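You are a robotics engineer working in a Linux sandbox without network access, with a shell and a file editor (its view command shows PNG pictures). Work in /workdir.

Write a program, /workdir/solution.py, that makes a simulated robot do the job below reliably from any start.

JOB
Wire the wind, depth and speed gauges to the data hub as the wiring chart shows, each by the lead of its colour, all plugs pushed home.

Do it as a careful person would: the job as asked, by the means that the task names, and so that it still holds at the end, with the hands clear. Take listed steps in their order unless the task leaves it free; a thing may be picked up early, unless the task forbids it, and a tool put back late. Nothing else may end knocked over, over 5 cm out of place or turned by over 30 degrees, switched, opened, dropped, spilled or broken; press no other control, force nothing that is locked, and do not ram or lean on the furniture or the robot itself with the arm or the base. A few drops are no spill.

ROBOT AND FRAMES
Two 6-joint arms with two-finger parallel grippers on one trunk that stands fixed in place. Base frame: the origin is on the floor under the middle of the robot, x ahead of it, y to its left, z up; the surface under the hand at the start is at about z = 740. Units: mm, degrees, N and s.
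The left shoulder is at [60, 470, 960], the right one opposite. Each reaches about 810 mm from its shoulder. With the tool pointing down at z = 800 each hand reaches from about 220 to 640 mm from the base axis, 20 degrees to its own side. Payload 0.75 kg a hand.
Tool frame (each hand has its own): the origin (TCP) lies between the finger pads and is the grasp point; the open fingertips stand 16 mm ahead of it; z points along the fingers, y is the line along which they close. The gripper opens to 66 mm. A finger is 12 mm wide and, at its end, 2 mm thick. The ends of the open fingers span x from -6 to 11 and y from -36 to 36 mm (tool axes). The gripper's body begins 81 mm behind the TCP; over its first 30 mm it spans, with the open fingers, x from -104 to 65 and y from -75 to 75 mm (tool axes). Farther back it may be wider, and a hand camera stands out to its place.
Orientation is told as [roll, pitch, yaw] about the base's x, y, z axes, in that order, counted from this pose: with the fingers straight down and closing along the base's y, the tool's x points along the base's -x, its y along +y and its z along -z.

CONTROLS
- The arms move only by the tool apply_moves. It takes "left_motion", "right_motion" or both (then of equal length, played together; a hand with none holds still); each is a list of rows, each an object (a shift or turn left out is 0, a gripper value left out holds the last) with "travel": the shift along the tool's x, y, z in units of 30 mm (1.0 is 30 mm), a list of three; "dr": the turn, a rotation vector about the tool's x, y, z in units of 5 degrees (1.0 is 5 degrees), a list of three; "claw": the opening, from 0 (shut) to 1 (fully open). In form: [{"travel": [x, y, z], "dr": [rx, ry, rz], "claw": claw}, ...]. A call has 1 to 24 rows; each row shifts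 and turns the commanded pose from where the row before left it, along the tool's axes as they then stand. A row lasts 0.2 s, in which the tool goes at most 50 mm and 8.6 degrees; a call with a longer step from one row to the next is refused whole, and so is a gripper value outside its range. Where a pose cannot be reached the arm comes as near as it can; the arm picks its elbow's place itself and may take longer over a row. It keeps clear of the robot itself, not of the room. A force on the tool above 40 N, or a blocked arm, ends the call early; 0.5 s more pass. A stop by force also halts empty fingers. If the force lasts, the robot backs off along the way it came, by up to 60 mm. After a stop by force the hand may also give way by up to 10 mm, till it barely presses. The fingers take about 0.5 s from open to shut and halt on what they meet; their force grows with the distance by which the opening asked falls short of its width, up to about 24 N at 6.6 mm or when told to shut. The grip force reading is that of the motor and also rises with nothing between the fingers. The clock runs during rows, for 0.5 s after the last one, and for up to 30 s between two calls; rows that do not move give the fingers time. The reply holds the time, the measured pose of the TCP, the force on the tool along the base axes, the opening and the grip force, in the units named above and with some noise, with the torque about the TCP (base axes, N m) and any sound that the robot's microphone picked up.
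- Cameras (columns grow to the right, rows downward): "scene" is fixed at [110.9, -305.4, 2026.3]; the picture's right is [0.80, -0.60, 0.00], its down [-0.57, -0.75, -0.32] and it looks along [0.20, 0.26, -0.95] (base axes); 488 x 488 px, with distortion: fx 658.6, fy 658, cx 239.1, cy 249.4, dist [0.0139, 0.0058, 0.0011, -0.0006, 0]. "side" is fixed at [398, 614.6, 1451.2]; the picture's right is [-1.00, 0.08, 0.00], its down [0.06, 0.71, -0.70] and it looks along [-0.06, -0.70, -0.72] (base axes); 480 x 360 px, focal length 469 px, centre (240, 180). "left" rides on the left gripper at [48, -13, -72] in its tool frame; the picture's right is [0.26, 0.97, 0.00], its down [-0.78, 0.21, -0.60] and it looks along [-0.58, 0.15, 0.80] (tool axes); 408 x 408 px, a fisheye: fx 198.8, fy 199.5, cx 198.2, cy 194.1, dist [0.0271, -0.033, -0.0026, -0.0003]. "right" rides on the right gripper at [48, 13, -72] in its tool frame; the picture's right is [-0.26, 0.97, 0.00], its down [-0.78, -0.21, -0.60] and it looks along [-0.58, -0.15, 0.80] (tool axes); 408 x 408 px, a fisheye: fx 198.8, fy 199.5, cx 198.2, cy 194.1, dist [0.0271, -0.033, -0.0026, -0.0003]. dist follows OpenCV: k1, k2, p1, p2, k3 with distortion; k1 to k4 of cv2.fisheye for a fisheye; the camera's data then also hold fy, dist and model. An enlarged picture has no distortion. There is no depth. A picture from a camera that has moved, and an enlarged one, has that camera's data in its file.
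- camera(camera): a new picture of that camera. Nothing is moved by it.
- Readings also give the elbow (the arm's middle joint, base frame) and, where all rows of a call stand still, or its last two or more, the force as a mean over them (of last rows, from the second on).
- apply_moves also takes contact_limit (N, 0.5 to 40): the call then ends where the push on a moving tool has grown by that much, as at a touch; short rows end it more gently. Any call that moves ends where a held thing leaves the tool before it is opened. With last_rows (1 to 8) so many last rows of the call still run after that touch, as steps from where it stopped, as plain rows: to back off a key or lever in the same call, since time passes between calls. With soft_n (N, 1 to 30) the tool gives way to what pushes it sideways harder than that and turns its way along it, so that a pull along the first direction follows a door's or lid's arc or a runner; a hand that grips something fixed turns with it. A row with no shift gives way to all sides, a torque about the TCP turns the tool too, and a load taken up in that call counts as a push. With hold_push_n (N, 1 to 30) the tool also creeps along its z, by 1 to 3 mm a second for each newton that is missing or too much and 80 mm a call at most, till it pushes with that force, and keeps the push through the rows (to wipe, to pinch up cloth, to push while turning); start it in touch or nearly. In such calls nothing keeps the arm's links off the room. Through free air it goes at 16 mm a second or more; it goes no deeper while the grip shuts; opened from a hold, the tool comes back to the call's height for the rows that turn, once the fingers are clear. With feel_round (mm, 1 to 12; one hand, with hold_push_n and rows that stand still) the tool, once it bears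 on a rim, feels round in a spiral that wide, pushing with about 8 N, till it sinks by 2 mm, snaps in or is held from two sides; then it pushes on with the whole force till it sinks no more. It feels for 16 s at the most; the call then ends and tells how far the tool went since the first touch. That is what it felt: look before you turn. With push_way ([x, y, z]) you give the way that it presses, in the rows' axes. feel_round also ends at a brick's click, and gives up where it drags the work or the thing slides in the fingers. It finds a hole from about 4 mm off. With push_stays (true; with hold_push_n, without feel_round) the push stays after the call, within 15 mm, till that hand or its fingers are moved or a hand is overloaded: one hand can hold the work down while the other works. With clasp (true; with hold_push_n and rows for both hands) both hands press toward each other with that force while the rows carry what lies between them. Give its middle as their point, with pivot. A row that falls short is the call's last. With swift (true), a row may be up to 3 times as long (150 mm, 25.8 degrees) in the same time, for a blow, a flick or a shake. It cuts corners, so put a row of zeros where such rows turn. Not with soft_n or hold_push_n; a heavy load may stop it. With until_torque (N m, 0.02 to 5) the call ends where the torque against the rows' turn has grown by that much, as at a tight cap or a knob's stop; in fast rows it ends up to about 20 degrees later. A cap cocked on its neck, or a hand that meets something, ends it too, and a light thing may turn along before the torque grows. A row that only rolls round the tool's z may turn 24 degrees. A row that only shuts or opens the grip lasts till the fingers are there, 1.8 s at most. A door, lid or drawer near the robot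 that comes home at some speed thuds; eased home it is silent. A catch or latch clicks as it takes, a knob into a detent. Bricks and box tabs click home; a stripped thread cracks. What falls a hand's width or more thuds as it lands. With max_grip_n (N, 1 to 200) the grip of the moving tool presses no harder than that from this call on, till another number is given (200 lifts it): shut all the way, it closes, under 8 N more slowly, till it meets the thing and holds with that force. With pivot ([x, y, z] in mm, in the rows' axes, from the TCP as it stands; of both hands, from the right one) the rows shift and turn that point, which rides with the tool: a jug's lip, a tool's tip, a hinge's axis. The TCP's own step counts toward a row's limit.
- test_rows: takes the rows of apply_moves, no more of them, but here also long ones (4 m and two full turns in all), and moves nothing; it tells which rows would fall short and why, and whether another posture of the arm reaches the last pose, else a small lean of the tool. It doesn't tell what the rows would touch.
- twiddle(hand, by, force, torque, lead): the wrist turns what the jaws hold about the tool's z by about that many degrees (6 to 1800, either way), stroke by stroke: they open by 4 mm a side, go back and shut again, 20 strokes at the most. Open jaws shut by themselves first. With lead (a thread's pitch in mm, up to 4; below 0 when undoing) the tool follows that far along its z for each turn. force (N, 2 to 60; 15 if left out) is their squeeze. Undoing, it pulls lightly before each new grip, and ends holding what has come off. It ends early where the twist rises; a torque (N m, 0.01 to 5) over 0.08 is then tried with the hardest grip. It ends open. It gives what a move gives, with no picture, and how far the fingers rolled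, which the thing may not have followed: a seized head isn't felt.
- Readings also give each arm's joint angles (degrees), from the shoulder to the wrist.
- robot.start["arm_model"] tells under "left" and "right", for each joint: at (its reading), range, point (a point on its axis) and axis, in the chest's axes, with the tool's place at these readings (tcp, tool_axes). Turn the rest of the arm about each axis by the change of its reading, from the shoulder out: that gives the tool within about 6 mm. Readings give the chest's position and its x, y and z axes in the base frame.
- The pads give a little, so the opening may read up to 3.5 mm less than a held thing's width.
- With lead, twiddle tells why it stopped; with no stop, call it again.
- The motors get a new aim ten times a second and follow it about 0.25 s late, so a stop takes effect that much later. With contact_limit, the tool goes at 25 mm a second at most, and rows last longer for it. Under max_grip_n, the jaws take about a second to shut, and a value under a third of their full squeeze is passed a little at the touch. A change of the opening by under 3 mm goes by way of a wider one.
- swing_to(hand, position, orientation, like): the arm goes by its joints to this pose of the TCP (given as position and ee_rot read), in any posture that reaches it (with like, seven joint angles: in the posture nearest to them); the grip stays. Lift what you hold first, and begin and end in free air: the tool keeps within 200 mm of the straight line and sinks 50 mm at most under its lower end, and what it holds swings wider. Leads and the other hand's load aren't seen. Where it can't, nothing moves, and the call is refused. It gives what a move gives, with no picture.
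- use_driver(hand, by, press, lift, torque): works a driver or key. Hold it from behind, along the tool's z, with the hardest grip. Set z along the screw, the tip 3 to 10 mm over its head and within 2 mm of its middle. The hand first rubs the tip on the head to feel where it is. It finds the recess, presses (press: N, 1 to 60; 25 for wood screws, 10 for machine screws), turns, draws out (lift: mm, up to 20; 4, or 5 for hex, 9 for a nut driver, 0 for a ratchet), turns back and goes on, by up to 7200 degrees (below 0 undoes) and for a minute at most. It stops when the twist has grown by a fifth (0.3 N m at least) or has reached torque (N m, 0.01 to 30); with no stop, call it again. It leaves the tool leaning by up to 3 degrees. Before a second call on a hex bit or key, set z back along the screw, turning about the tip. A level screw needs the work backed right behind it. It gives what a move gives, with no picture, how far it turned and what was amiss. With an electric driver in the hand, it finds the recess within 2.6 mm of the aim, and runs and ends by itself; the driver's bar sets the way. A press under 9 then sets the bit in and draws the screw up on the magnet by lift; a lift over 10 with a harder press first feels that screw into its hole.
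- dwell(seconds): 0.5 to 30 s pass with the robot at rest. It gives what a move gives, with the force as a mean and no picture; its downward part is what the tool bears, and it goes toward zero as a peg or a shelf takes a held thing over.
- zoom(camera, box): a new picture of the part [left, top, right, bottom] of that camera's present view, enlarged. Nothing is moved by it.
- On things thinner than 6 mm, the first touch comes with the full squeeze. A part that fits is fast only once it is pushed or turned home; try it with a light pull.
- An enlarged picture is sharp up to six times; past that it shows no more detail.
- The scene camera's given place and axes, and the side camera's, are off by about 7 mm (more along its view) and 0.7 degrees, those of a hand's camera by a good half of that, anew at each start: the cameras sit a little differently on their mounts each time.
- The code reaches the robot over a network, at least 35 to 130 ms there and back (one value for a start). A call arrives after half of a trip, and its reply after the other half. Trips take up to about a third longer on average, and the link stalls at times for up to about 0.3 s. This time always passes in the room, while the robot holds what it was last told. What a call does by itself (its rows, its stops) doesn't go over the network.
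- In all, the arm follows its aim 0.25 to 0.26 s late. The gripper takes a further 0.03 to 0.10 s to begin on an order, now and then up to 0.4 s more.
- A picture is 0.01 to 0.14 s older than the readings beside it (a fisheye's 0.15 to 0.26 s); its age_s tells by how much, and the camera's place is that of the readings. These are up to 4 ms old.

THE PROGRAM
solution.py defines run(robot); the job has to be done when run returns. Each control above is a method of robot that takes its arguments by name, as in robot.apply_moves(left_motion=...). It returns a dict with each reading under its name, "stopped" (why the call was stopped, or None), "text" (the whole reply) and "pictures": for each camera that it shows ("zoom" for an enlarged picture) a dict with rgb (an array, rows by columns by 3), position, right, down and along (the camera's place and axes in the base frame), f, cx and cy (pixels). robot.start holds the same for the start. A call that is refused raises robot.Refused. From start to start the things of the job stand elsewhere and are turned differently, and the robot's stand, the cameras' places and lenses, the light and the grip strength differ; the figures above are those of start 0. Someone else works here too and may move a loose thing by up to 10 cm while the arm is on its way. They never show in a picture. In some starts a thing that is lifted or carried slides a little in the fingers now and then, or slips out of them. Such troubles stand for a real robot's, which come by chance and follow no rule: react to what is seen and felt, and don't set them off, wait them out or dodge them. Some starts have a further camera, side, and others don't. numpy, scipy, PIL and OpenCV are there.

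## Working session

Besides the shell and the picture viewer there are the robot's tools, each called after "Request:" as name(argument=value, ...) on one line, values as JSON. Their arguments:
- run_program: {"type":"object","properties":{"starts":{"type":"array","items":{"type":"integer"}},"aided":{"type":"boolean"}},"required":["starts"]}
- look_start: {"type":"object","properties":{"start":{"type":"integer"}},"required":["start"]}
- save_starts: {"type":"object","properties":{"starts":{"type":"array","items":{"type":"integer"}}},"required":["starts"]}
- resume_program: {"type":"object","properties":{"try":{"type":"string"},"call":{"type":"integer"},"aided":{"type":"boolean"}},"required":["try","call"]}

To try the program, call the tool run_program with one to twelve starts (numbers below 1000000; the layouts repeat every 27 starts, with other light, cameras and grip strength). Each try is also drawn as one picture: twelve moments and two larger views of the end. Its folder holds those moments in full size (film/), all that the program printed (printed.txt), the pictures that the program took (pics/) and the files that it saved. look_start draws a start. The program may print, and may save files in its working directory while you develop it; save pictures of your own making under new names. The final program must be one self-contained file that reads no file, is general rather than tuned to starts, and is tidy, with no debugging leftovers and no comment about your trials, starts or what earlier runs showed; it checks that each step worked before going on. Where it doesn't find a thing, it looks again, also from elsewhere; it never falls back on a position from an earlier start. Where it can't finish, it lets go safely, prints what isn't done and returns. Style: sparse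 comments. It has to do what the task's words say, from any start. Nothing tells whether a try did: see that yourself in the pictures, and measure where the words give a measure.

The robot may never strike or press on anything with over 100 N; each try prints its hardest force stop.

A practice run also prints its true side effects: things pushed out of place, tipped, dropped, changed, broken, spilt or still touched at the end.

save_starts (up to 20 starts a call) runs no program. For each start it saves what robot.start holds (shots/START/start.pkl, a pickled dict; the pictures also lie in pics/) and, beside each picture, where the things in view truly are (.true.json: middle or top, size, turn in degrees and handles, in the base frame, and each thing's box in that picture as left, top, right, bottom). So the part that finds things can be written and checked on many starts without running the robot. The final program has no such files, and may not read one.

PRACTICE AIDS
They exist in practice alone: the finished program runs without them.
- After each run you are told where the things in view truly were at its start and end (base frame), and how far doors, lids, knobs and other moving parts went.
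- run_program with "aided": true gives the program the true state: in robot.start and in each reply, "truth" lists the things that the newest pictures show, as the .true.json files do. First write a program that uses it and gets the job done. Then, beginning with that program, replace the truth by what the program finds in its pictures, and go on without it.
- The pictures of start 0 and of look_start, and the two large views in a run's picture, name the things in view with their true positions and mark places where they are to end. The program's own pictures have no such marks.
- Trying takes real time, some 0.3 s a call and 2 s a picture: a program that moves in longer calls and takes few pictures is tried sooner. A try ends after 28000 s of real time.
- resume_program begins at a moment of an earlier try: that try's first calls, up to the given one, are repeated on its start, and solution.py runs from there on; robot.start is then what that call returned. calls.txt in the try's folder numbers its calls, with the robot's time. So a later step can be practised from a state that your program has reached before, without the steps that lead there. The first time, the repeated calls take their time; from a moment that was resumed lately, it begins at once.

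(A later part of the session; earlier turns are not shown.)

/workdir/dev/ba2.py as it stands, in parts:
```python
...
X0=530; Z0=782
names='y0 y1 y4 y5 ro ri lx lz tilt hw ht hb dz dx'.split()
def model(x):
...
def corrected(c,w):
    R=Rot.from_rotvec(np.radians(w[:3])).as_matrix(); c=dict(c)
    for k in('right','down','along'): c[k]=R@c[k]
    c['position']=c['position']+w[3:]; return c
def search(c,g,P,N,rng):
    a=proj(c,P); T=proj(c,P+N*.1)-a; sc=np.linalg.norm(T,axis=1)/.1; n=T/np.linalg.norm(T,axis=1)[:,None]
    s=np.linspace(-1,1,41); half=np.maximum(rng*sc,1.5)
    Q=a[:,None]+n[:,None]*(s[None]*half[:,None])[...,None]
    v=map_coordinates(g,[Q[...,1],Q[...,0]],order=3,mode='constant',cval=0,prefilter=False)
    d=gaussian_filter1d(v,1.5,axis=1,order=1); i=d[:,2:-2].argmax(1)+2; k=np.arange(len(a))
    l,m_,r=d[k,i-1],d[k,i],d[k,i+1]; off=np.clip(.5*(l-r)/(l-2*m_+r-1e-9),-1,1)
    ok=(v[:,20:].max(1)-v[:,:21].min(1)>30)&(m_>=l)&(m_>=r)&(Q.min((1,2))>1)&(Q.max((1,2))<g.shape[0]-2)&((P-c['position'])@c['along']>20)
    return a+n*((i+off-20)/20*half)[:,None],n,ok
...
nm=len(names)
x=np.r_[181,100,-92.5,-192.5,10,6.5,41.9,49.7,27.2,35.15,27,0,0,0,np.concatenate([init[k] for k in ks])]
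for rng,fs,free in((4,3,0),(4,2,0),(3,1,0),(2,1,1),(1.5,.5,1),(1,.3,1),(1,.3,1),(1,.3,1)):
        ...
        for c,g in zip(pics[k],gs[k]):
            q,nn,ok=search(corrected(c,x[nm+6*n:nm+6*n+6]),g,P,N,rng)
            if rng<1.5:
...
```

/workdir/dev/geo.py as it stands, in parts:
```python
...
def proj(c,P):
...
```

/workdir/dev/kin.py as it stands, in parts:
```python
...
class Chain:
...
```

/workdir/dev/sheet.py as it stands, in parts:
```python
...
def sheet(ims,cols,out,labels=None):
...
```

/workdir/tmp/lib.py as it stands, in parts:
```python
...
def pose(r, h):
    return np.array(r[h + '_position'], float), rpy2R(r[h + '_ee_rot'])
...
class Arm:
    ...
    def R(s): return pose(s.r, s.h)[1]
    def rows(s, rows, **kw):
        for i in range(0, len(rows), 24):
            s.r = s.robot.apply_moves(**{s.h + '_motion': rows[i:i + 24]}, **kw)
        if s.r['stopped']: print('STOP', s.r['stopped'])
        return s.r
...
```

Request:
run_program(starts=[0,1,2,3], aided=true)

```text
start 0: the program ran to its end; ended at 80 s after 69 calls; force stops 0; side effects: none; picture: runs/007_start0/film.png
truly, at the start (base frame, mm): yellow lead middle [297.0, 165.0, 744.0]; yellow plug middle [406.0, 237.0, 748.0], turned -74.0 degrees; yellow plug middle [409.0, 141.0, 748.0], turned -77.0 degrees; red lead middle [295.0, 62.0, 744.0]; red plug middle [407.0, 59.0, 748.0], turned -118.0 degrees; red plug middle [386.0, -33.0, 748.0], turned -118.0 degrees; blue lead middle [332.0, -235.0, 743.0]; blue plug middle [412.0, -157.0, 748.0], turned -58.0 degrees; blue plug middle [462.0, -238.0, 748.0], turned -58.0 degrees; scrap tray middle [320.0, 335.0, 752.0], turned -90.0 degrees; new filter element middle [500.0, 328.0, 776.0],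 turned -90.0 degrees; red t-shirt middle [365.0, -409.0, 767.0], its own corners (two of the hem, then the upper outer ends) [[393.0, -422.0, 746.0], [404.0, -399.0, 746.0], [354.0, -317.0, 745.0], [458.0, -485.0, 745.0]], the middle of its top edge [351.0, -453.0, 745.0], 25% lying open; washing basket middle [488.0, -398.0, 765.0], turned -90.0 degrees; yellow t-shirt middle [593.0, -392.0, 778.0], its own corners (two of the hem, then the upper outer ends) [[610.0, -370.0, 745.0], [602.0, -421.0, 746.0], [630.0, -474.0, 745.0], [543.0, -344.0, 745.0]], the middle of its top edge [596.0, -421.0, 811.0], 18% lying open
truly, at the end (base frame, mm): yellow lead middle [297.0, 165.0, 744.0]; yellow plug middle [406.0, 237.0, 748.0], turned -74.0 degrees; yellow plug middle [409.0, 141.0, 748.0], turned -77.0 degrees; red lead middle [295.0, 62.0, 744.0]; red plug middle [407.0, 59.0, 748.0], turned -118.0 degrees; red plug middle [386.0, -33.0, 748.0], turned -118.0 degrees; blue lead middle [332.0, -235.0, 743.0]; blue plug middle [412.0, -157.0, 748.0], turned -58.0 degrees; blue plug middle [462.0, -238.0, 748.0], turned -58.0 degrees; new filter element middle [500.0, 328.0, 776.0], turned -90.0 degrees; scrap tray middle [320.0, 335.0, 752.0], turned -90.0 degrees; washing basket middle [488.0, -398.0, 765.0], turned -90.0 degrees; red t-shirt middle [365.0, -409.0, 767.0], its own corners (two of the hem, then the upper outer ends) [[393.0, -422.0, 746.0], [404.0, -399.0, 746.0], [354.0, -317.0, 745.0], [458.0, -485.0, 745.0]], the middle of its top edge [351.0, -453.0, 745.0], 25% lying open; yellow t-shirt middle [593.0, -392.0, 778.0], its own corners (two of the hem, then the upper outer ends) [[610.0, -370.0, 745.0], [602.0, -421.0, 746.0], [630.0, -474.0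, 745.0], [543.0, -344.0, 745.0]], the middle of its top edge [596.0, -421.0, 811.0], 18% lying open; wiring chart middle [728.0, 18.0, 873.0], turned -88.0 degrees; clogged filter element middle [305.0, 535.0, 776.0], turned -90.0 degrees
time: 76.7
left_position: [439.8, 140.9, 813.5]
left_ee_rot: [-17.2, -25.7, 1.2]
left_ft_force: [4.9, -6.0, -3.8]
left_torque: [0.13, 0.14, 0.05]
left_gripper_width: 65.9
left_finger_force: 0.1
left_joint angles: [42.6, 27.4, 0.0, 107.9, -16.4, 15.0, 54.5]
left_elbow: [201.1, 341.1, 1199.0]
right_position: [418.1, -181.8, 836.8]
right_ee_rot: [-0.9, -23.9, 0.2]
right_ft_force: [6.2, 6.6, -3.4]
right_torque: [0.17, -0.04, 0.0]
right_gripper_width: 65.9
right_finger_force: 0.0
right_joint angles: [46.4, 23.1, 0.0, 106.9, -29.9, 37.4, 68.4]
right_elbow: [179.0, -344.9, 1213.0]
chest position: [0.1, 0.0, 959.9]
chest axes: [[1.0, 0.0, 0.0], [0.0, 1.0, 0.0], [0.0, 0.0, 1.0]]
 cmd [ 420. -180.  850.] err [ -1.9  -1.8 -13.2] rerr [-0.8  1.1 -0.2] F [6.2, 6.6, -3.4] w 65.9 0.0 t 76.7
 cmd [ 430. -180.  850.] err [ -5.7  -3.9 -10.2] rerr [-1.   0.8  0.1] F [-4.2, -3.9, -0.7] w 65.9 0.1 t 77.4
 cmd [ 420. -180.  850.] err [ -1.8  -1.8 -13. ] rerr [-1.1  1.1  0. ] F [5.6, 5.4, -3.2] w 65.9 0.2 t 78.2
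 cmd [ 420. -180.  870.] err [ -4.8  -5.6 -18. ] rerr [-1.7  1.4  0. ] F [0.0, -1.4, -5.7] w 65.9 0.1 t 79.0
 cmd [ 420. -180.  850.] err [-0.6 -1.1 -1.6] rerr [-0.3  0.2 -0.2] F [1.2, 0.5, 4.1] w 65.9 0.0 t 79.7

start 1: the program ran to its end; ended at 80 s after 69 calls; force stops 0; side effects: none; picture: runs/007_start1/film.png
truly, at the start (base frame, mm): yellow lead middle [342.0, 185.0, 743.0]; yellow plug middle [463.0, 201.0, 748.0], turned -106.0 degrees; yellow plug middle [437.0, 109.0, 748.0], turned -106.0 degrees; red lead middle [293.0, -47.0, 743.0]; red plug middle [388.0, 31.0, 748.0], turned -73.0 degrees; red plug middle [415.0, -61.0, 748.0], turned -73.0 degrees; blue lead middle [276.0, -209.0, 743.0]; blue plug middle [353.0, -112.0, 748.0], turned -61.0 degrees; blue plug middle [399.0, -197.0, 748.0], turned -61.0 degrees; scrap tray middle [320.0, 335.0, 752.0], turned -90.0 degrees; new filter element middle [500.0, 328.0, 776.0], turned -90.0 degrees; red t-shirt middle [365.0, -409.0, 767.0], its own corners (two of the hem, then the upper outer ends) [[393.0, -422.0, 746.0], [404.0, -399.0, 746.0], [354.0, -317.0, 745.0], [458.0, -485.0, 745.0]], the middle of its top edge [351.0, -453.0, 745.0], 25% lying open; washing basket middle [488.0, -398.0, 765.0], turned -90.0 degrees; yellow t-shirt middle [593.0, -392.0, 778.0], its own corners (two of the hem, then the upper outer ends) [[610.0, -370.0, 745.0], [602.0, -421.0, 746.0], [630.0, -474.0, 745.0], [543.0, -344.0, 745.0]], the middle of its top edge [596.0, -421.0, 811.0], 18% lying open
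truly, at the end (base frame, mm): yellow lead middle [342.0, 185.0, 743.0]; yellow plug middle [463.0, 201.0, 748.0], turned -106.0 degrees; yellow plug middle [437.0, 109.0, 748.0], turned -106.0 degrees; red lead middle [293.0, -47.0, 743.0]; red plug middle [388.0, 31.0, 748.0], turned -73.0 degrees; red plug middle [415.0, -61.0, 748.0], turned -73.0 degrees; blue lead middle [276.0, -209.0, 743.0]; blue plug middle [353.0, -112.0, 748.0], turned -61.0 degrees; blue plug middle [399.0, -197.0, 748.0], turned -61.0 degrees; new filter element middle [500.0, 328.0, 776.0], turned -90.0 degrees; scrap tray middle [320.0, 335.0, 752.0], turned -90.0 degrees; washing basket middle [488.0, -398.0, 765.0], turned -90.0 degrees; red t-shirt middle [365.0, -409.0, 767.0], its own corners (two of the hem, then the upper outer ends) [[393.0, -422.0, 746.0], [404.0, -399.0, 746.0], [354.0, -317.0, 745.0], [458.0, -485.0, 745.0]], the middle of its top edge [351.0, -453.0, 745.0], 25% lying open; yellow t-shirt middle [593.0, -392.0, 778.0], its own corners (two of the hem, then the upper outer ends) [[610.0, -370.0, 745.0], [602.0, -421.0, 746.0], [630.0, -474.0, 745.0], [543.0, -344.0, 745.0]], the middle of its top edge [596.0, -421.0, 811.0], 18% lying open; wiring chart middle [728.0, 43.0, 873.0], turned -92.0 degrees; clogged filter element middle [305.0, 535.0, 776.0], turned -90.0 degrees
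time: 76.6
left_position: [440.8, 139.8, 813.3]
left_ee_rot: [-17.0, -25.6, 1.1]
left_ft_force: [4.5, -5.2, -3.1]
left_torque: [0.14, 0.13, 0.08]
left_gripper_width: 66.0
left_finger_force: 0.0
left_joint angles: [42.6, 27.6, 0.0, 107.4, -16.0, 15.5, 54.1]
left_elbow: [201.0, 339.9, 1198.0]
right_position: [419.2, -182.5, 836.1]
right_ee_rot: [-1.0, -23.8, 0.2]
right_ft_force: [5.4, 4.8, -4.4]
right_torque: [0.17, -0.03, 0.03]
right_gripper_width: 66.0
right_finger_force: 0.0
right_joint angles: [46.2, 23.3, 0.0, 106.8, -29.7, 37.5, 67.9]
right_elbow: [179.9, -344.9, 1212.0]
chest position: [-0.0, -0.1, 960.0]
chest axes: [[1.0, 0.0, 0.0], [0.0, 1.0, 0.0], [0.0, 0.0, 1.0]]
 cmd [ 420. -180.  850.] err [ -0.8  -2.5 -13.9] rerr [-0.9  1.2 -0.2] F [5.4, 4.8, -4.4] w 66.0 0.0 t 76.6
 cmd [ 430. -180.  850.] err [ -6.3  -2.9 -10.2] rerr [-1.   1.   0.1] F [-4.2, -3.6, -0.8] w 66.0 0.1 t 77.4
 cmd [ 420. -180.  850.] err [ -1.4  -1.7 -12.6] rerr [-1.1  1.2 -0.1] F [5.4, 5.5, -2.5] w 66.0 0.1 t 78.1
 cmd [ 420. -180.  870.] err [ -5.   -5.6 -17.9] rerr [-1.6  1.5 -0.2] F [1.3, 1.2, -5.1] w 66.0 0.0 t 79.0
 cmd [ 420. -180.  850.] err [-0.9 -0.9 -2.8] rerr [-0.4  0.4 -0.2] F [1.3, 1.4, 3.5] w 66.0 0.1 t 79.8

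start 2: the program ran to its end; ended at 79 s after 69 calls; force stops 0; side effects: none; picture: runs/007_start2/film.png
truly, at the start (base frame, mm): yellow lead middle [273.0, 159.0, 743.0]; yellow plug middle [395.0, 171.0, 748.0], turned -107.0 degrees; yellow plug middle [366.0, 80.0, 748.0], turned -107.0 degrees; red lead middle [301.0, 14.0, 743.0]; red plug middle [424.0, 18.0, 748.0], turned -111.0 degrees; red plug middle [389.0, -72.0, 748.0], turned -111.0 degrees; blue lead middle [365.0, -135.0, 743.0]; blue plug middle [479.0, -75.0, 748.0], turned -92.0 degrees; blue plug middle [476.0, -171.0, 748.0], turned -92.0 degrees; scrap tray middle [320.0, 335.0, 752.0], turned -90.0 degrees; new filter element middle [500.0, 328.0, 776.0], turned -90.0 degrees; red t-shirt middle [365.0, -409.0, 767.0], its own corners (two of the hem, then the upper outer ends) [[393.0, -422.0, 746.0], [404.0, -399.0, 746.0], [354.0, -317.0, 745.0], [458.0, -485.0, 745.0]], the middle of its top edge [351.0, -453.0, 745.0], 25% lying open; washing basket middle [488.0, -398.0, 765.0], turned -90.0 degrees
truly, at the end (base frame, mm): yellow lead middle [273.0, 159.0, 743.0]; yellow plug middle [395.0, 171.0, 748.0], turned -107.0 degrees; yellow plug middle [366.0, 80.0, 748.0], turned -107.0 degrees; red lead middle [301.0, 14.0, 743.0]; red plug middle [424.0, 18.0, 748.0], turned -111.0 degrees; red plug middle [389.0, -72.0, 748.0], turned -111.0 degrees; blue lead middle [365.0, -135.0, 743.0]; blue plug middle [479.0, -75.0, 748.0], turned -92.0 degrees; blue plug middle [476.0, -171.0, 748.0], turned -92.0 degrees; new filter element middle [500.0, 328.0, 776.0], turned -90.0 degrees; scrap tray middle [320.0, 335.0, 752.0], turned -90.0 degrees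; red t-shirt middle [365.0, -409.0, 767.0], its own corners (two of the hem, then the upper outer ends) [[393.0, -422.0, 746.0], [404.0, -399.0, 746.0], [354.0, -317.0, 745.0], [458.0, -485.0, 745.0]], the middle of its top edge [351.0, -453.0, 745.0], 25% lying open; washing basket middle [488.0, -398.0, 765.0], turned -90.0 degrees; yellow t-shirt middle [593.0, -392.0, 778.0], its own corners (two of the hem, then the upper outer ends) [[610.0, -370.0, 745.0], [602.0, -421.0, 746.0], [630.0, -474.0, 745.0], [543.0, -344.0, 745.0]], the middle of its top edge [596.0, -421.0, 811.0], 18% lying open; wiring chart middle [722.0, -6.0, 873.0], turned -88.0 degrees; clogged filter element middle [305.0, 535.0, 776.0], turned -90.0 degrees
time: 76.2
left_position: [439.9, 139.7, 813.0]
left_ee_rot: [-17.0, -25.7, 0.8]
left_ft_force: [4.5, -4.9, -4.3]
left_torque: [0.1, 0.01, -0.01]
left_gripper_width: 66.1
left_finger_force: 0.1
left_joint angles: [42.6, 27.6, 0.0, 107.6, -16.1, 15.1, 54.0]
left_elbow: [200.9, 340.0, 1198.0]
right_position: [418.2, -181.8, 836.3]
right_ee_rot: [-1.0, -23.7, 0.3]
right_ft_force: [6.0, 5.5, -4.7]
right_torque: [0.22, -0.01, 0.01]
right_gripper_width: 66.1
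right_finger_force: 0.1
right_joint angles: [46.3, 23.2, 0.0, 106.9, -29.6, 37.5, 68.0]
right_elbow: [179.0, -344.9, 1211.9]
chest position: [0.2, -0.1, 959.8]
chest axes: [[1.0, 0.0, 0.0], [0.0, 1.0, 0.0], [0.0, 0.0, 1.0]]
 cmd [ 420. -180.  850.] err [ -1.8  -1.8 -13.7] rerr [-0.9  1.3 -0.1] F [6.0, 5.5, -4.7] w 66.1 0.1 t 76.2
 cmd [ 430. -180.  850.] err [ -5.3  -5.1 -10.8] rerr [-1.   1.1 -0.1] F [-2.1, -4.4, -1.7] w 66.1 0.0 t 77.0
 cmd [ 420. -180.  850.] err [ -2.6  -3.  -14. ] rerr [-1.2  1.3 -0.1] F [5.4, 6.6, -4.4] w 66.1 0.1 t 77.7
 cmd [ 420. -180.  870.] err [ -5.   -5.8 -18.4] rerr [-1.6  1.6 -0.1] F [-0.1, -0.5, -5.5] w 66.1 0.0 t 78.5
 cmd [ 420. -180.  850.] err [-0.9 -1.8 -1. ] rerr [-0.3  0.4 -0.2] F [2.0, 0.9, 3.0] w 66.1 0.2 t 79.2

start 3: the program ran to its end; ended at 79 s after 69 calls; force stops 0; side effects: none; picture: runs/007_start3/film.png
truly, at the start (base frame, mm): yellow lead middle [311.0, 172.0, 743.0]; yellow plug middle [411.0, 244.0, 748.0], turned -77.0 degrees; yellow plug middle [432.0, 150.0, 748.0], turned -77.0 degrees; red lead middle [339.0, -46.0, 743.0]; red plug middle [442.0, 21.0, 748.0], turned -80.0 degrees; red plug middle [459.0, -73.0, 748.0], turned -80.0 degrees; blue lead middle [326.0, -227.0, 743.0]; blue plug middle [413.0, -144.0, 748.0], turned -66.0 degrees; blue plug middle [452.0, -232.0, 748.0], turned -66.0 degrees; red t-shirt middle [365.0, -409.0, 767.0], its own corners (two of the hem, then the upper outer ends) [[393.0, -422.0, 746.0], [404.0, -399.0, 746.0], [354.0, -317.0, 745.0], [458.0, -485.0, 745.0]], the middle of its top edge [351.0, -453.0, 745.0], 25% lying open; scrap tray middle [320.0, 335.0, 752.0], turned -90.0 degrees; washing basket middle [488.0, -398.0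, 765.0], turned -90.0 degrees; new filter element middle [500.0, 328.0, 776.0], turned -90.0 degrees; yellow t-shirt middle [593.0, -392.0, 778.0], its own corners (two of the hem, then the upper outer ends) [[610.0, -370.0, 745.0], [602.0, -421.0, 746.0], [630.0, -474.0, 745.0], [543.0, -344.0, 745.0]], the middle of its top edge [596.0, -421.0, 811.0], 18% lying open; wiring chart middle [721.0, 10.0, 873.0], turned -88.0 degrees
truly, at the end (base frame, mm): yellow lead middle [311.0, 172.0, 743.0]; yellow plug middle [411.0, 244.0, 748.0], turned -77.0 degrees; yellow plug middle [432.0, 150.0, 748.0], turned -77.0 degrees; red lead middle [339.0, -46.0, 743.0]; red plug middle [442.0, 21.0, 748.0], turned -80.0 degrees; red plug middle [459.0, -73.0, 748.0], turned -80.0 degrees; blue lead middle [326.0, -227.0, 743.0]; blue plug middle [413.0, -144.0, 748.0], turned -66.0 degrees; blue plug middle [452.0, -232.0, 748.0], turned -66.0 degrees; new filter element middle [500.0, 328.0, 776.0], turned -90.0 degrees; scrap tray middle [320.0, 335.0, 752.0], turned -90.0 degrees; red t-shirt middle [365.0, -409.0, 767.0], its own corners (two of the hem, then the upper outer ends) [[393.0, -422.0, 746.0], [404.0, -399.0, 746.0], [354.0, -317.0, 745.0], [458.0, -485.0, 745.0]], the middle of its top edge [351.0, -453.0, 745.0], 25% lying open; washing basket middle [488.0, -398.0, 765.0], turned -90.0 degrees; yellow t-shirt middle [593.0, -392.0, 778.0], its own corners (two of the hem, then the upper outer ends) [[610.0, -370.0, 745.0], [602.0, -421.0, 746.0], [630.0, -474.0, 745.0], [543.0, -344.0, 745.0]], the middle of its top edge [596.0, -421.0, 811.0], 18% lying open; wiring chart middle [721.0, 10.0, 873.0], turned -88.0 degrees; clogged filter element middle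 [305.0, 535.0, 776.0], turned -90.0 degrees
time: 76.0
left_position: [439.5, 141.0, 812.9]
left_ee_rot: [-17.1, -25.7, 1.0]
left_ft_force: [3.8, -4.6, -4.5]
left_torque: [0.14, 0.1, -0.01]
left_gripper_width: 66.1
left_finger_force: 0.0
left_joint angles: [42.6, 27.5, 0.0, 108.0, -16.3, 14.9, 54.3]
left_elbow: [201.0, 340.9, 1199.0]
right_position: [418.7, -182.2, 836.5]
right_ee_rot: [-1.0, -23.8, 0.0]
right_ft_force: [4.8, 4.9, -3.7]
right_torque: [0.15, -0.02, -0.01]
right_gripper_width: 66.1
right_finger_force: 0.0
right_joint angles: [46.3, 23.2, 0.0, 106.8, -29.8, 37.6, 68.3]
right_elbow: [180.0, -345.2, 1212.0]
chest position: [0.1, -0.0, 960.0]
chest axes: [[1.0, 0.0, 0.0], [0.0, 1.0, 0.0], [0.0, 0.0, 1.0]]
 cmd [ 420. -180.  850.] err [ -1.3  -2.2 -13.5] rerr [-0.9  1.2 -0.4] F [4.8, 4.9, -3.7] w 66.1 0.0 t 76.0
 cmd [ 430. -180.  850.] err [ -5.8  -4.2 -10.3] rerr [-1.   0.9 -0.1] F [-3.2, -2.7, -0.9] w 66.1 0.0 t 76.7
 cmd [ 420. -180.  850.] err [ -3.1  -4.  -14.1] rerr [-1.3  1.2 -0.4] F [5.8, 5.4, -3.0] w 66.1 0.1 t 77.5
 cmd [ 420. -180.  870.] err [ -4.2  -5.5 -19.4] rerr [-1.6  1.4 -0. ] F [0.7, 0.9, -4.6] w 66.1 0.1 t 78.2
 cmd [ 420. -180.  850.] err [-1.  -1.7 -2.6] rerr [-0.3  0.3 -0.2] F [0.4, 0.9, 2.7] w 66.1 0.1 t 79.0
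```

```bash
cd /workdir; cat > tmp/t.py <<'E'
import sys; sys.path.insert(0,'dev')
from geo import *; from kin import *; from base import *
np.set_printoptions(suppress=True,linewidth=200)
for s in range(4):
  L=pickle.load(open(f'runs/007_start{s}/log.pkl','rb')); st=L[0][1]
  for h in('left','right'):
    ch=Chain(st,h); rows=[]; prev=None; creep=[]
    for t,d in L[1:]:
        r=d['r']; q0=np.array(r[h+'_joint angles'])[ch.use]; p,R=pose(r,h)
        q=ch.ik(p,R,q0)[0]; qc=ch.ik(*d[h],q0)[0]
        if t=='m': pm=p; continue
        creep.append(np.linalg.norm(p-pm))
        J=ch.fk(q)[2]; F=np.array(r.get(h+'_mean force',r[h+'_ft_force'])); tau=(J[:3]*180/np.pi/1000).T@F+J[3:].T@np.array(r[h+'_torque'])
        if prev is not None: rows.append((q-prev,qc-q,tau,q))
        prev=q
    dq,lag,tau,Q=map(np.array,zip(*rows))
    print(s,h,'creep',np.median(creep[0::2]).round(2),np.median(creep[1::2]).round(2))
    up=[lag[dq[:,j]>.4,j] for j in range(6)]; dn=[lag[dq[:,j]<-.4,j] for j in range(6)]
    print('  hi',np.round([u.mean() for u in up],2),'sd',np.round([u.std() for u in up],2),'lo',np.round([u.mean() for u in dn],2),'sd',np.round([u.std() for u in dn],2))
    fit=[np.polyfit(lag[:,j],tau[:,j],1) for j in range(6)]
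    print('  K',np.round([f[0] for f in fit],2),'b',np.round([f[1] for f in fit],2),'res',np.round([np.std(tau[:,j]-np.polyval(f,lag[:,j])) for j,f in enumerate(fit)],2))
    if s==0 and h=='right':
        for a,b,c in zip(dq,lag,Q): print('     ',a[:3].round(2),b.round(2))
E
python3 tmp/t.py
```

```text
0 left creep 0.4 0.24
  hi [ 0.16  0.44  0.37 -0.37  0.18  0.64] sd [0.07 0.09 0.21 0.42 0.18 0.45] lo [-0.14 -1.03 -0.39 -0.76 -0.21  0.21] sd [0.12 0.11 0.13 0.43 0.16 0.51]
  K [-0.48 -0.88 -3.77  0.04  0.89  0.03] b [-0.02  0.16  0.17  0.05  0.1  -0.01] res [0.32 0.51 0.7  0.1  0.85 0.05]
0 right creep 0.54 0.2
  hi [ 0.09  0.4   0.52 -0.42  0.13  0.39] sd [0.17 0.11 0.13 0.59 0.23 0.67] lo [-0.04 -1.02 -0.33 -0.66 -0.18  0.26] sd [0.12 0.08 0.1  0.49 0.22 0.48]
  K [-0.4  -0.51 -4.42  0.02  1.78  0.01] b [-0.02  0.25  0.57  0.03  0.19  0.  ] res [0.35 0.52 0.53 0.13 0.89 0.06]
      [2.63 0.67 3.3 ] [ 0.02  0.32  0.49 -0.33 -0.16 -0.04]
      [-2.55  2.48 -5.13] [-0.13  0.38 -0.25 -0.26 -0.13 -0.25]
      [-0.05 -3.72  5.36] [-0.3  -0.96  0.46 -0.23 -0.27 -0.1 ]
      [ 0.    4.72 -9.68] [ 0.1   0.26 -0.29 -0.13  0.48  0.01]
      [-0.63 -4.66  6.37] [-0.03 -0.98  0.41 -0.3   0.11  0.3 ]
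      [-0.06  0.32 -1.73] [-0.01  0.36 -0.24 -0.96  0.04  0.46]
      [1.29 0.02 4.2 ] [ 0.21 -0.88  0.59 -0.57  0.11  0.38]
      [-1.13  3.08 -3.18] [ 0.03  0.35 -0.3  -0.64  0.24  0.5 ]
      [ 2.67 -1.64  3.04] [ 0.09 -0.97  0.57 -0.69  0.    0.4 ]
      [-1.07  2.15 -6.79] [-0.    0.37 -0.35 -0.22  0.46  0.15]
      [-1.81 -0.07  0.59] [-0.04 -0.79  0.52 -0.26 -0.33 -0.06]
      [-0.05 -0.01  4.69] [ 0.26 -0.05  0.28 -0.72  0.2   0.52]
      [ 1.11  0.76 -4.07] [ 0.39  0.39 -0.31 -0.59  0.26  0.52]
      [-1.6  -0.18 -2.52] [ 0.08 -1.06 -0.24 -0.59 -0.07  0.5 ]
      [ 0.13 -3.46  6.92] [ 0.43 -0.91  0.51 -1.36 -0.18  1.28]
      [ 1.52  3.73 -3.56] [ 0.19  0.67 -0.59 -0.78 -0.2   0.68]
      [ 0.22  0.04 -2.64] [ 0.18  0.41 -0.28 -0.8  -0.15  0.65]
      [-0.36  0.01  4.28] [ 0.04 -0.16  0.47 -1.81 -0.54  1.66]
      [ 0.05 -0.02 -2.82] [ 0.31  0.22 -0.49 -0.64  0.36  0.52]
      [-0.96  0.49 -4.62] [ 0.12  0.28 -0.27 -0.74  0.08  0.64]
      [-0.01 -0.47  4.58] [ 0.27 -1.08  0.48 -1.51 -0.15  1.28]
      [ 3.86  0.86 -0.18] [ 0.17  0.42 -0.34 -0.63  0.23  0.64]
      [-3.22  0.02  1.29] [ 0.03 -0.27  0.64 -0.91 -0.39  0.81]
      [ 2.82  0.64 -3.11] [ 0.08  0.48 -0.37 -0.16  0.1  -0.04]
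      [ 0.02  0.83 -5.56] [ 0.05  0.43 -0.46 -0.44  0.31  0.01]
      [-2.74 -2.41  6.88] [-0.16 -1.06  0.55 -0.03 -0.52  0.06]
      [ 1.02  0.15 -1.48] [-0.18  0.47 -0.39  0.74 -0.12 -0.69]
      [ 0.42 -0.5   1.14] [ 0.12 -1.17  0.84 -0.99 -0.16  0.52]
      [-1.02  3.4  -0.57] [-0.31  0.26 -0.23  0.96 -0.22 -1.21]
      [ 5.18 -2.26 -0.09] [-0.19 -1.02  0.04  0.39  0.2  -0.75]
      [-3.89  2.29 -3.36] [-0.09  0.52 -0.25 -0.51 -0.19  0.11]
1 left creep 0.44 0.23
  hi [ 0.09  0.37  0.47 -0.48  0.11  0.62] sd [0.09 0.2  0.3  0.37 0.23 0.41] lo [-0.1  -1.04 -0.22 -0.83 -0.33  0.39] sd [0.15 0.18 0.28 0.37 0.23 0.39]
  K [-0.27 -0.84 -2.99  0.03  0.65  0.05] b [-0.05  0.12  0.55  0.05  0.18 -0.01] res [0.28 0.52 0.99 0.11 0.79 0.05]
1 right creep 0.5 0.23
  hi [ 0.17  0.45  0.47 -0.41  0.05  0.38] sd [0.13 0.2  0.17 0.44 0.28 0.44] lo [-0.08 -1.   -0.35 -0.53 -0.22  0.15] sd [0.08 0.16 0.15 0.33 0.27 0.45]
  K [-0.25 -0.61 -3.92  0.01  1.33 -0.01] b [ 0.02  0.29  0.43  0.03  0.25 -0.  ] res [0.36 0.54 0.8  0.12 0.89 0.04]
2 left creep 0.39 0.23
  hi [ 0.09  0.46  0.4  -0.41  0.11  0.76] sd [0.09 0.07 0.1  0.58 0.23 0.49] lo [-0.14 -0.94 -0.35 -0.85 -0.23  0.29] sd [0.12 0.08 0.13 0.46 0.23 0.59]
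  K [-0.41 -0.89 -4.03  0.03  0.83  0.03] b [-0.05  0.23  0.24  0.05  0.15 -0.  ] res [0.28 0.55 0.58 0.09 0.79 0.05]
2 right creep 0.58 0.17
  hi [ 0.14  0.42  0.61 -0.56 -0.08  0.57] sd [0.08 0.1  0.07 0.46 0.23 0.54] lo [-0.04 -1.05 -0.21 -0.62 -0.5   0.3 ] sd [0.09 0.09 0.15 0.27 0.18 0.35]
  K [-0.43 -0.66 -4.35  0.05  1.86 -0.02] b [0.02 0.23 1.07 0.05 0.71 0.  ] res [0.33 0.54 0.52 0.13 0.76 0.06]
3 left creep 0.43 0.22
  hi [ 0.07  0.51  0.3  -0.4   0.13  0.89] sd [0.12 0.1  0.19 0.41 0.18 0.58] lo [-0.16 -0.91 -0.41 -0.9  -0.24  0.3 ] sd [0.11 0.09 0.21 0.51 0.22 0.47]
  K [-0.37 -0.94 -3.43  0.02  0.98  0.04] b [-0.01  0.2   0.02  0.02  0.12 -0.03] res [0.28 0.53 0.76 0.09 0.74 0.04]
3 right creep 0.54 0.17
  hi [ 0.18  0.42  0.6   0.1  -0.1   0.28] sd [0.14 0.12 0.31 0.4  0.32 0.42] lo [-0.12 -1.03 -0.09 -0.27 -0.4  -0.1 ] sd [0.14 0.24 0.19 0.4  0.25 0.48]
  K [-0.61 -0.71 -3.25 -0.    1.42  0.02] b [ 0.01  0.18  1.01  0.01  0.47 -0.01] res [0.29 0.53 0.99 0.11 0.76 0.05]
```

```bash
cd /workdir; df -h . | tail -1; cat > tmp/t.py <<'E'
import sys; sys.path.insert(0,'dev')
from geo import *; from base import *; from sheet import sheet
np.set_printoptions(suppress=True,linewidth=200)
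ims=[]
for s in range(27):
    st=pickle.load(open(f'shots/{s}/start.pkl','rb')); o=[s,st['pictures']['scene']['position'].round(),st['pictures']['scene']['rgb'].shape[0],round(st['pictures']['scene']['f'])]
    for h in('left','right'):
        c=st['pictures'][h]; p,R=pose(st,h)
        o+=[(R.T@(c['position']-p)).round(1),round(c['f']),c['rgb'].shape[0]]
        if s<8:
            im=cv2.resize(c['rgb'][:,:,::-1],None,fx=2,fy=2,interpolation=cv2.INTER_CUBIC)
            for y in(-33,33):
                u=proj(c,p+R@[0,y,16]); cv2.drawMarker(im,tuple((u*2+.5).round().astype(int)),(0,255,0),0,9)
            ims.append(im[260:440,200:620])
    if s%2==0: print(*o)
sheet(ims,4,'tmp/a.png')
E
python3 tmp/t.py
```

```text
/dev/vda        252G  1.6G   80G   2% /
0 [ 111. -305. 2026.] 488 659 [ 48.9 -13.1 -71. ] 199 408 [ 49.4  11.6 -72.2] 199 408
2 [ 202.  -32. 1729.] 488 475 [ 48.3 -11.9 -71.6] 199 408 [ 48.3  14.  -72.5] 199 408
4 [  49. -103. 2044.] 488 659 [ 48.  -13.2 -71.2] 199 408 [ 47.2  12.7 -72.3] 199 408
6 [ 527.   79. 1724.] 488 527 [ 48.7 -13.5 -71.2] 199 408 [ 48.6  11.8 -72.3] 199 408
8 [ 475. -307. 2068.] 488 659 [ 49.  -12.1 -71.2] 199 408 [ 50.1  13.7 -72.2] 199 408
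10 [ 131. -136. 1708.] 488 468 [ 48.1 -12.  -70.9] 199 408 [ 49.1  14.1 -72.2] 199 408
12 [ 246. -218. 1703.] 488 471 [ 48.9 -13.5 -71.2] 199 408 [ 49.1  11.3 -72.1] 199 408
14 [ 457.  -72. 1743.] 488 479 [ 48.2 -13.3 -71.3] 199 408 [ 48.1  12.  -72.2] 199 408
16 [ 222. -184. 1725.] 488 482 [ 47.5 -12.9 -71.7] 199 408 [ 47.5  13.2 -71.8] 199 408
18 [ 215.  199. 1716.] 488 474 [ 47.4 -12.9 -71.5] 199 408 [ 46.9  13.1 -72.3] 199 408
20 [  50. -274. 2018.] 488 659 [ 49.  -12.3 -71.4] 199 408 [ 49.5  13.3 -72.2] 199 408
22 [ 236.   -6. 1747.] 488 497 [ 47.9 -12.3 -71.3] 199 408 [ 47.9  13.9 -72.3] 199 408
24 [ 199.  -28. 1738.] 488 475 [ 49.4 -12.9 -70.9] 199 408 [ 49.4  12.2 -72.2] 199 408
26 [   7.  -97. 2038.] 488 659 [ 48.6 -13.8 -71.2] 199 408 [ 48.4  11.1 -72.3] 199 408
```

View /workdir/tmp/a.png

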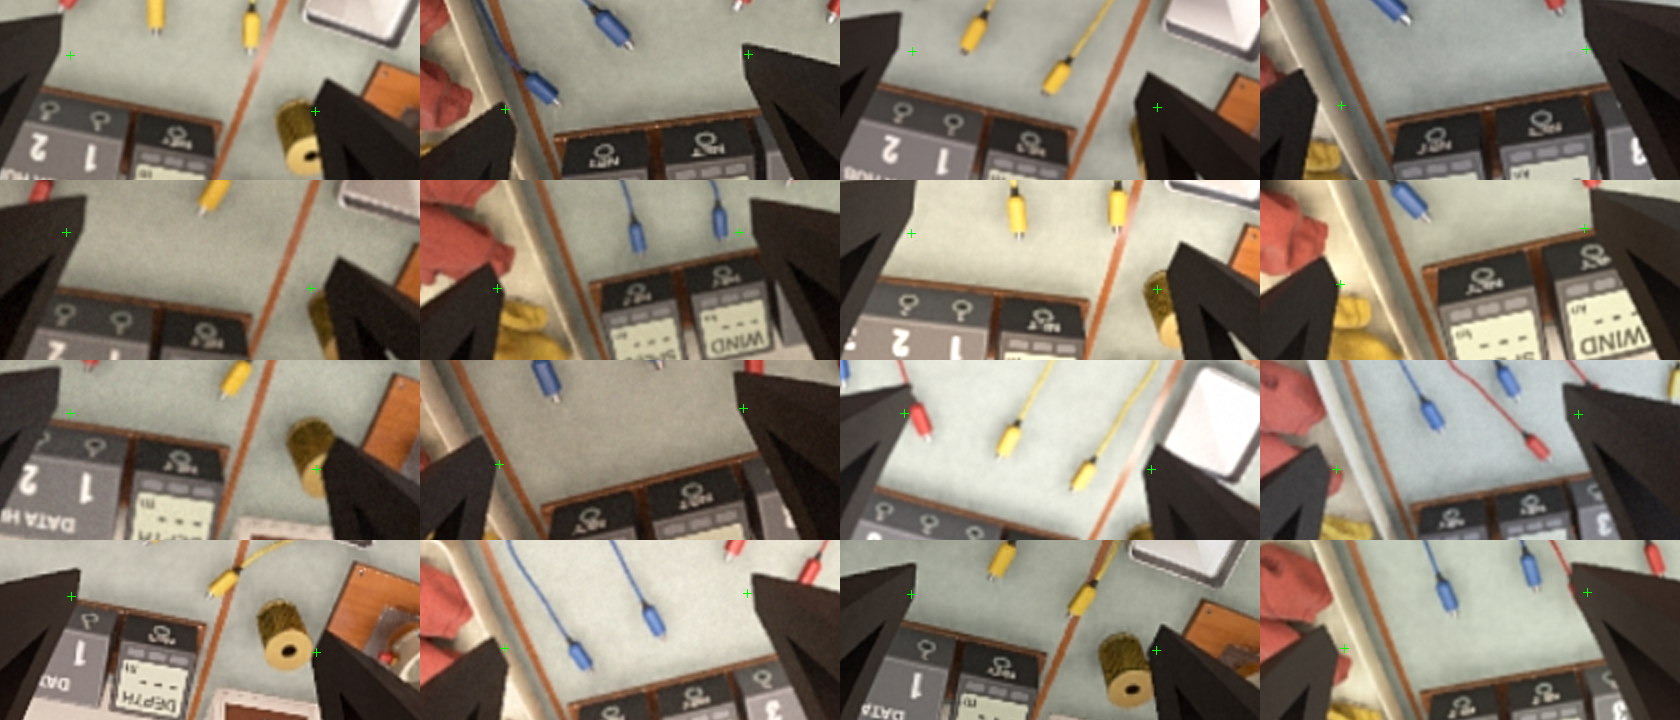

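```bash
cd /workdir; python3 - <<'E'
s=open('dev/ba2.py').read()
s=s.replace("hb dz dx'","hb dz dx lcx lcy lf rcx rcy rf zl zr'").replace("27,0,0,0,np.conc","27,0,0,0,0,0,0,0,0,0,0,0,np.conc")
s=s.replace("def search(","""def lens(c,n,x):
    m=dict(zip(names,x)); c=dict(c); h='r' if n<6 else 'l'
    if n==12: return c
    if 'model' in c: c['cx']+=m[h+'cx']; c['cy']+=m[h+'cy']; c['f']*=1+m[h+'f']/100; c['fy']*=1+m[h+'f']/100
    else: c['f']*=1+m['z'+h]/100
    return c
def search(""")
s=s.replace("corrected(c,x[nm","corrected(lens(c,n,x),x[nm")
open('tmp/t.py','w').write(s)
E
python3 tmp/t.py
```

```text
{'y0': 182.39, 'y1': 99.96, 'y4': -92.52, 'y5': -192.56, 'ro': 9.84, 'ri': 6.44, 'lx': 43.03, 'lz': 49.97, 'tilt': 26.76, 'hw': 35.29, 'ht': 27.12, 'hb': 0.0, 'dz': -0.02, 'dx': -0.03, 'lcx': -0.49, 'lcy': -0.54, 'lf': -0.21, 'rcx': -0.48, 'rcy': -0.47, 'rf': 0.02, 'zl': -0.15, 'zr': -0.0}
0 [-3.1 -1.3  5.  -3.4 -6.3 -1.7] [(125, 0.18), (64, 0.15)] tcp err [-1.4 -2.   0.6]
1 [-3.3 -0.8  5.  -3.1 -4.8 -1.5] [(124, 0.19), (64, 0.13)] tcp err [-1.5 -0.9  0.2]
2 [-3.  -2.1  4.9 -4.5 -6.9 -3.3] [(253, 0.13), (123, 0.15)] tcp err [-3.6 -2.7 -1.1]
3 [-2.8 -1.6  4.9 -2.4 -8.2 -1.4] [(228, 0.18), (151, 0.1)] tcp err [-1.4 -3.8  0.6]
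4 [ -3.   -1.4   5.6   0.2 -11.4  -1.6] [(240, 0.19), (128, 0.07)] tcp err [-1.5 -6.9 -1.3]
5 [-2.1 -1.7  4.3 -3.9 -7.2 -0.9] [(230, 0.22), (149, 0.1)] tcp err [-1.  -6.1  1. ]
7 [-0.  -0.3 -0.7  8.3 -7.6 -0.3] [(104, 0.13), (64, 0.09)] tcp err [ 8.7 -8.4  0.1]
8 [ 0.3 -0.4 -0.2  8.1 -9.  -0.1] [(132, 0.11), (64, 0.09)] tcp err [ 8.4 -9.   0.5]
9 [ 0.2 -0.3 -0.5  8.2 -8.6 -0.1] [(183, 0.16), (122, 0.07)] tcp err [ 8.5 -9.1  0.4]
10 [ 0.  -0.2 -0.5  8.7 -7.8  0.4] [(184, 0.22), (192, 0.06)] tcp err [ 8.9 -8.5  0.7]
11 [ 0.3 -0.6 -0.4  8.9 -9.8 -0.5] [(227, 0.25), (184, 0.11)] tcp err [  9.1 -10.    0.1]
12 [ 0.3 -0.5 -0.3  7.8 -6.3 -2.3] [(221, 0.28), (192, 0.09)] tcp err [ 8.5 -6.3 -1.8]
s [  0.2  -0.2   0.3  -5.8 -10.6   1.2] [(494, 0.27), (167, 0.18), (191, 0.26), (195, 0.11)] tcp err [-1.9 -4.7  3.9]
```

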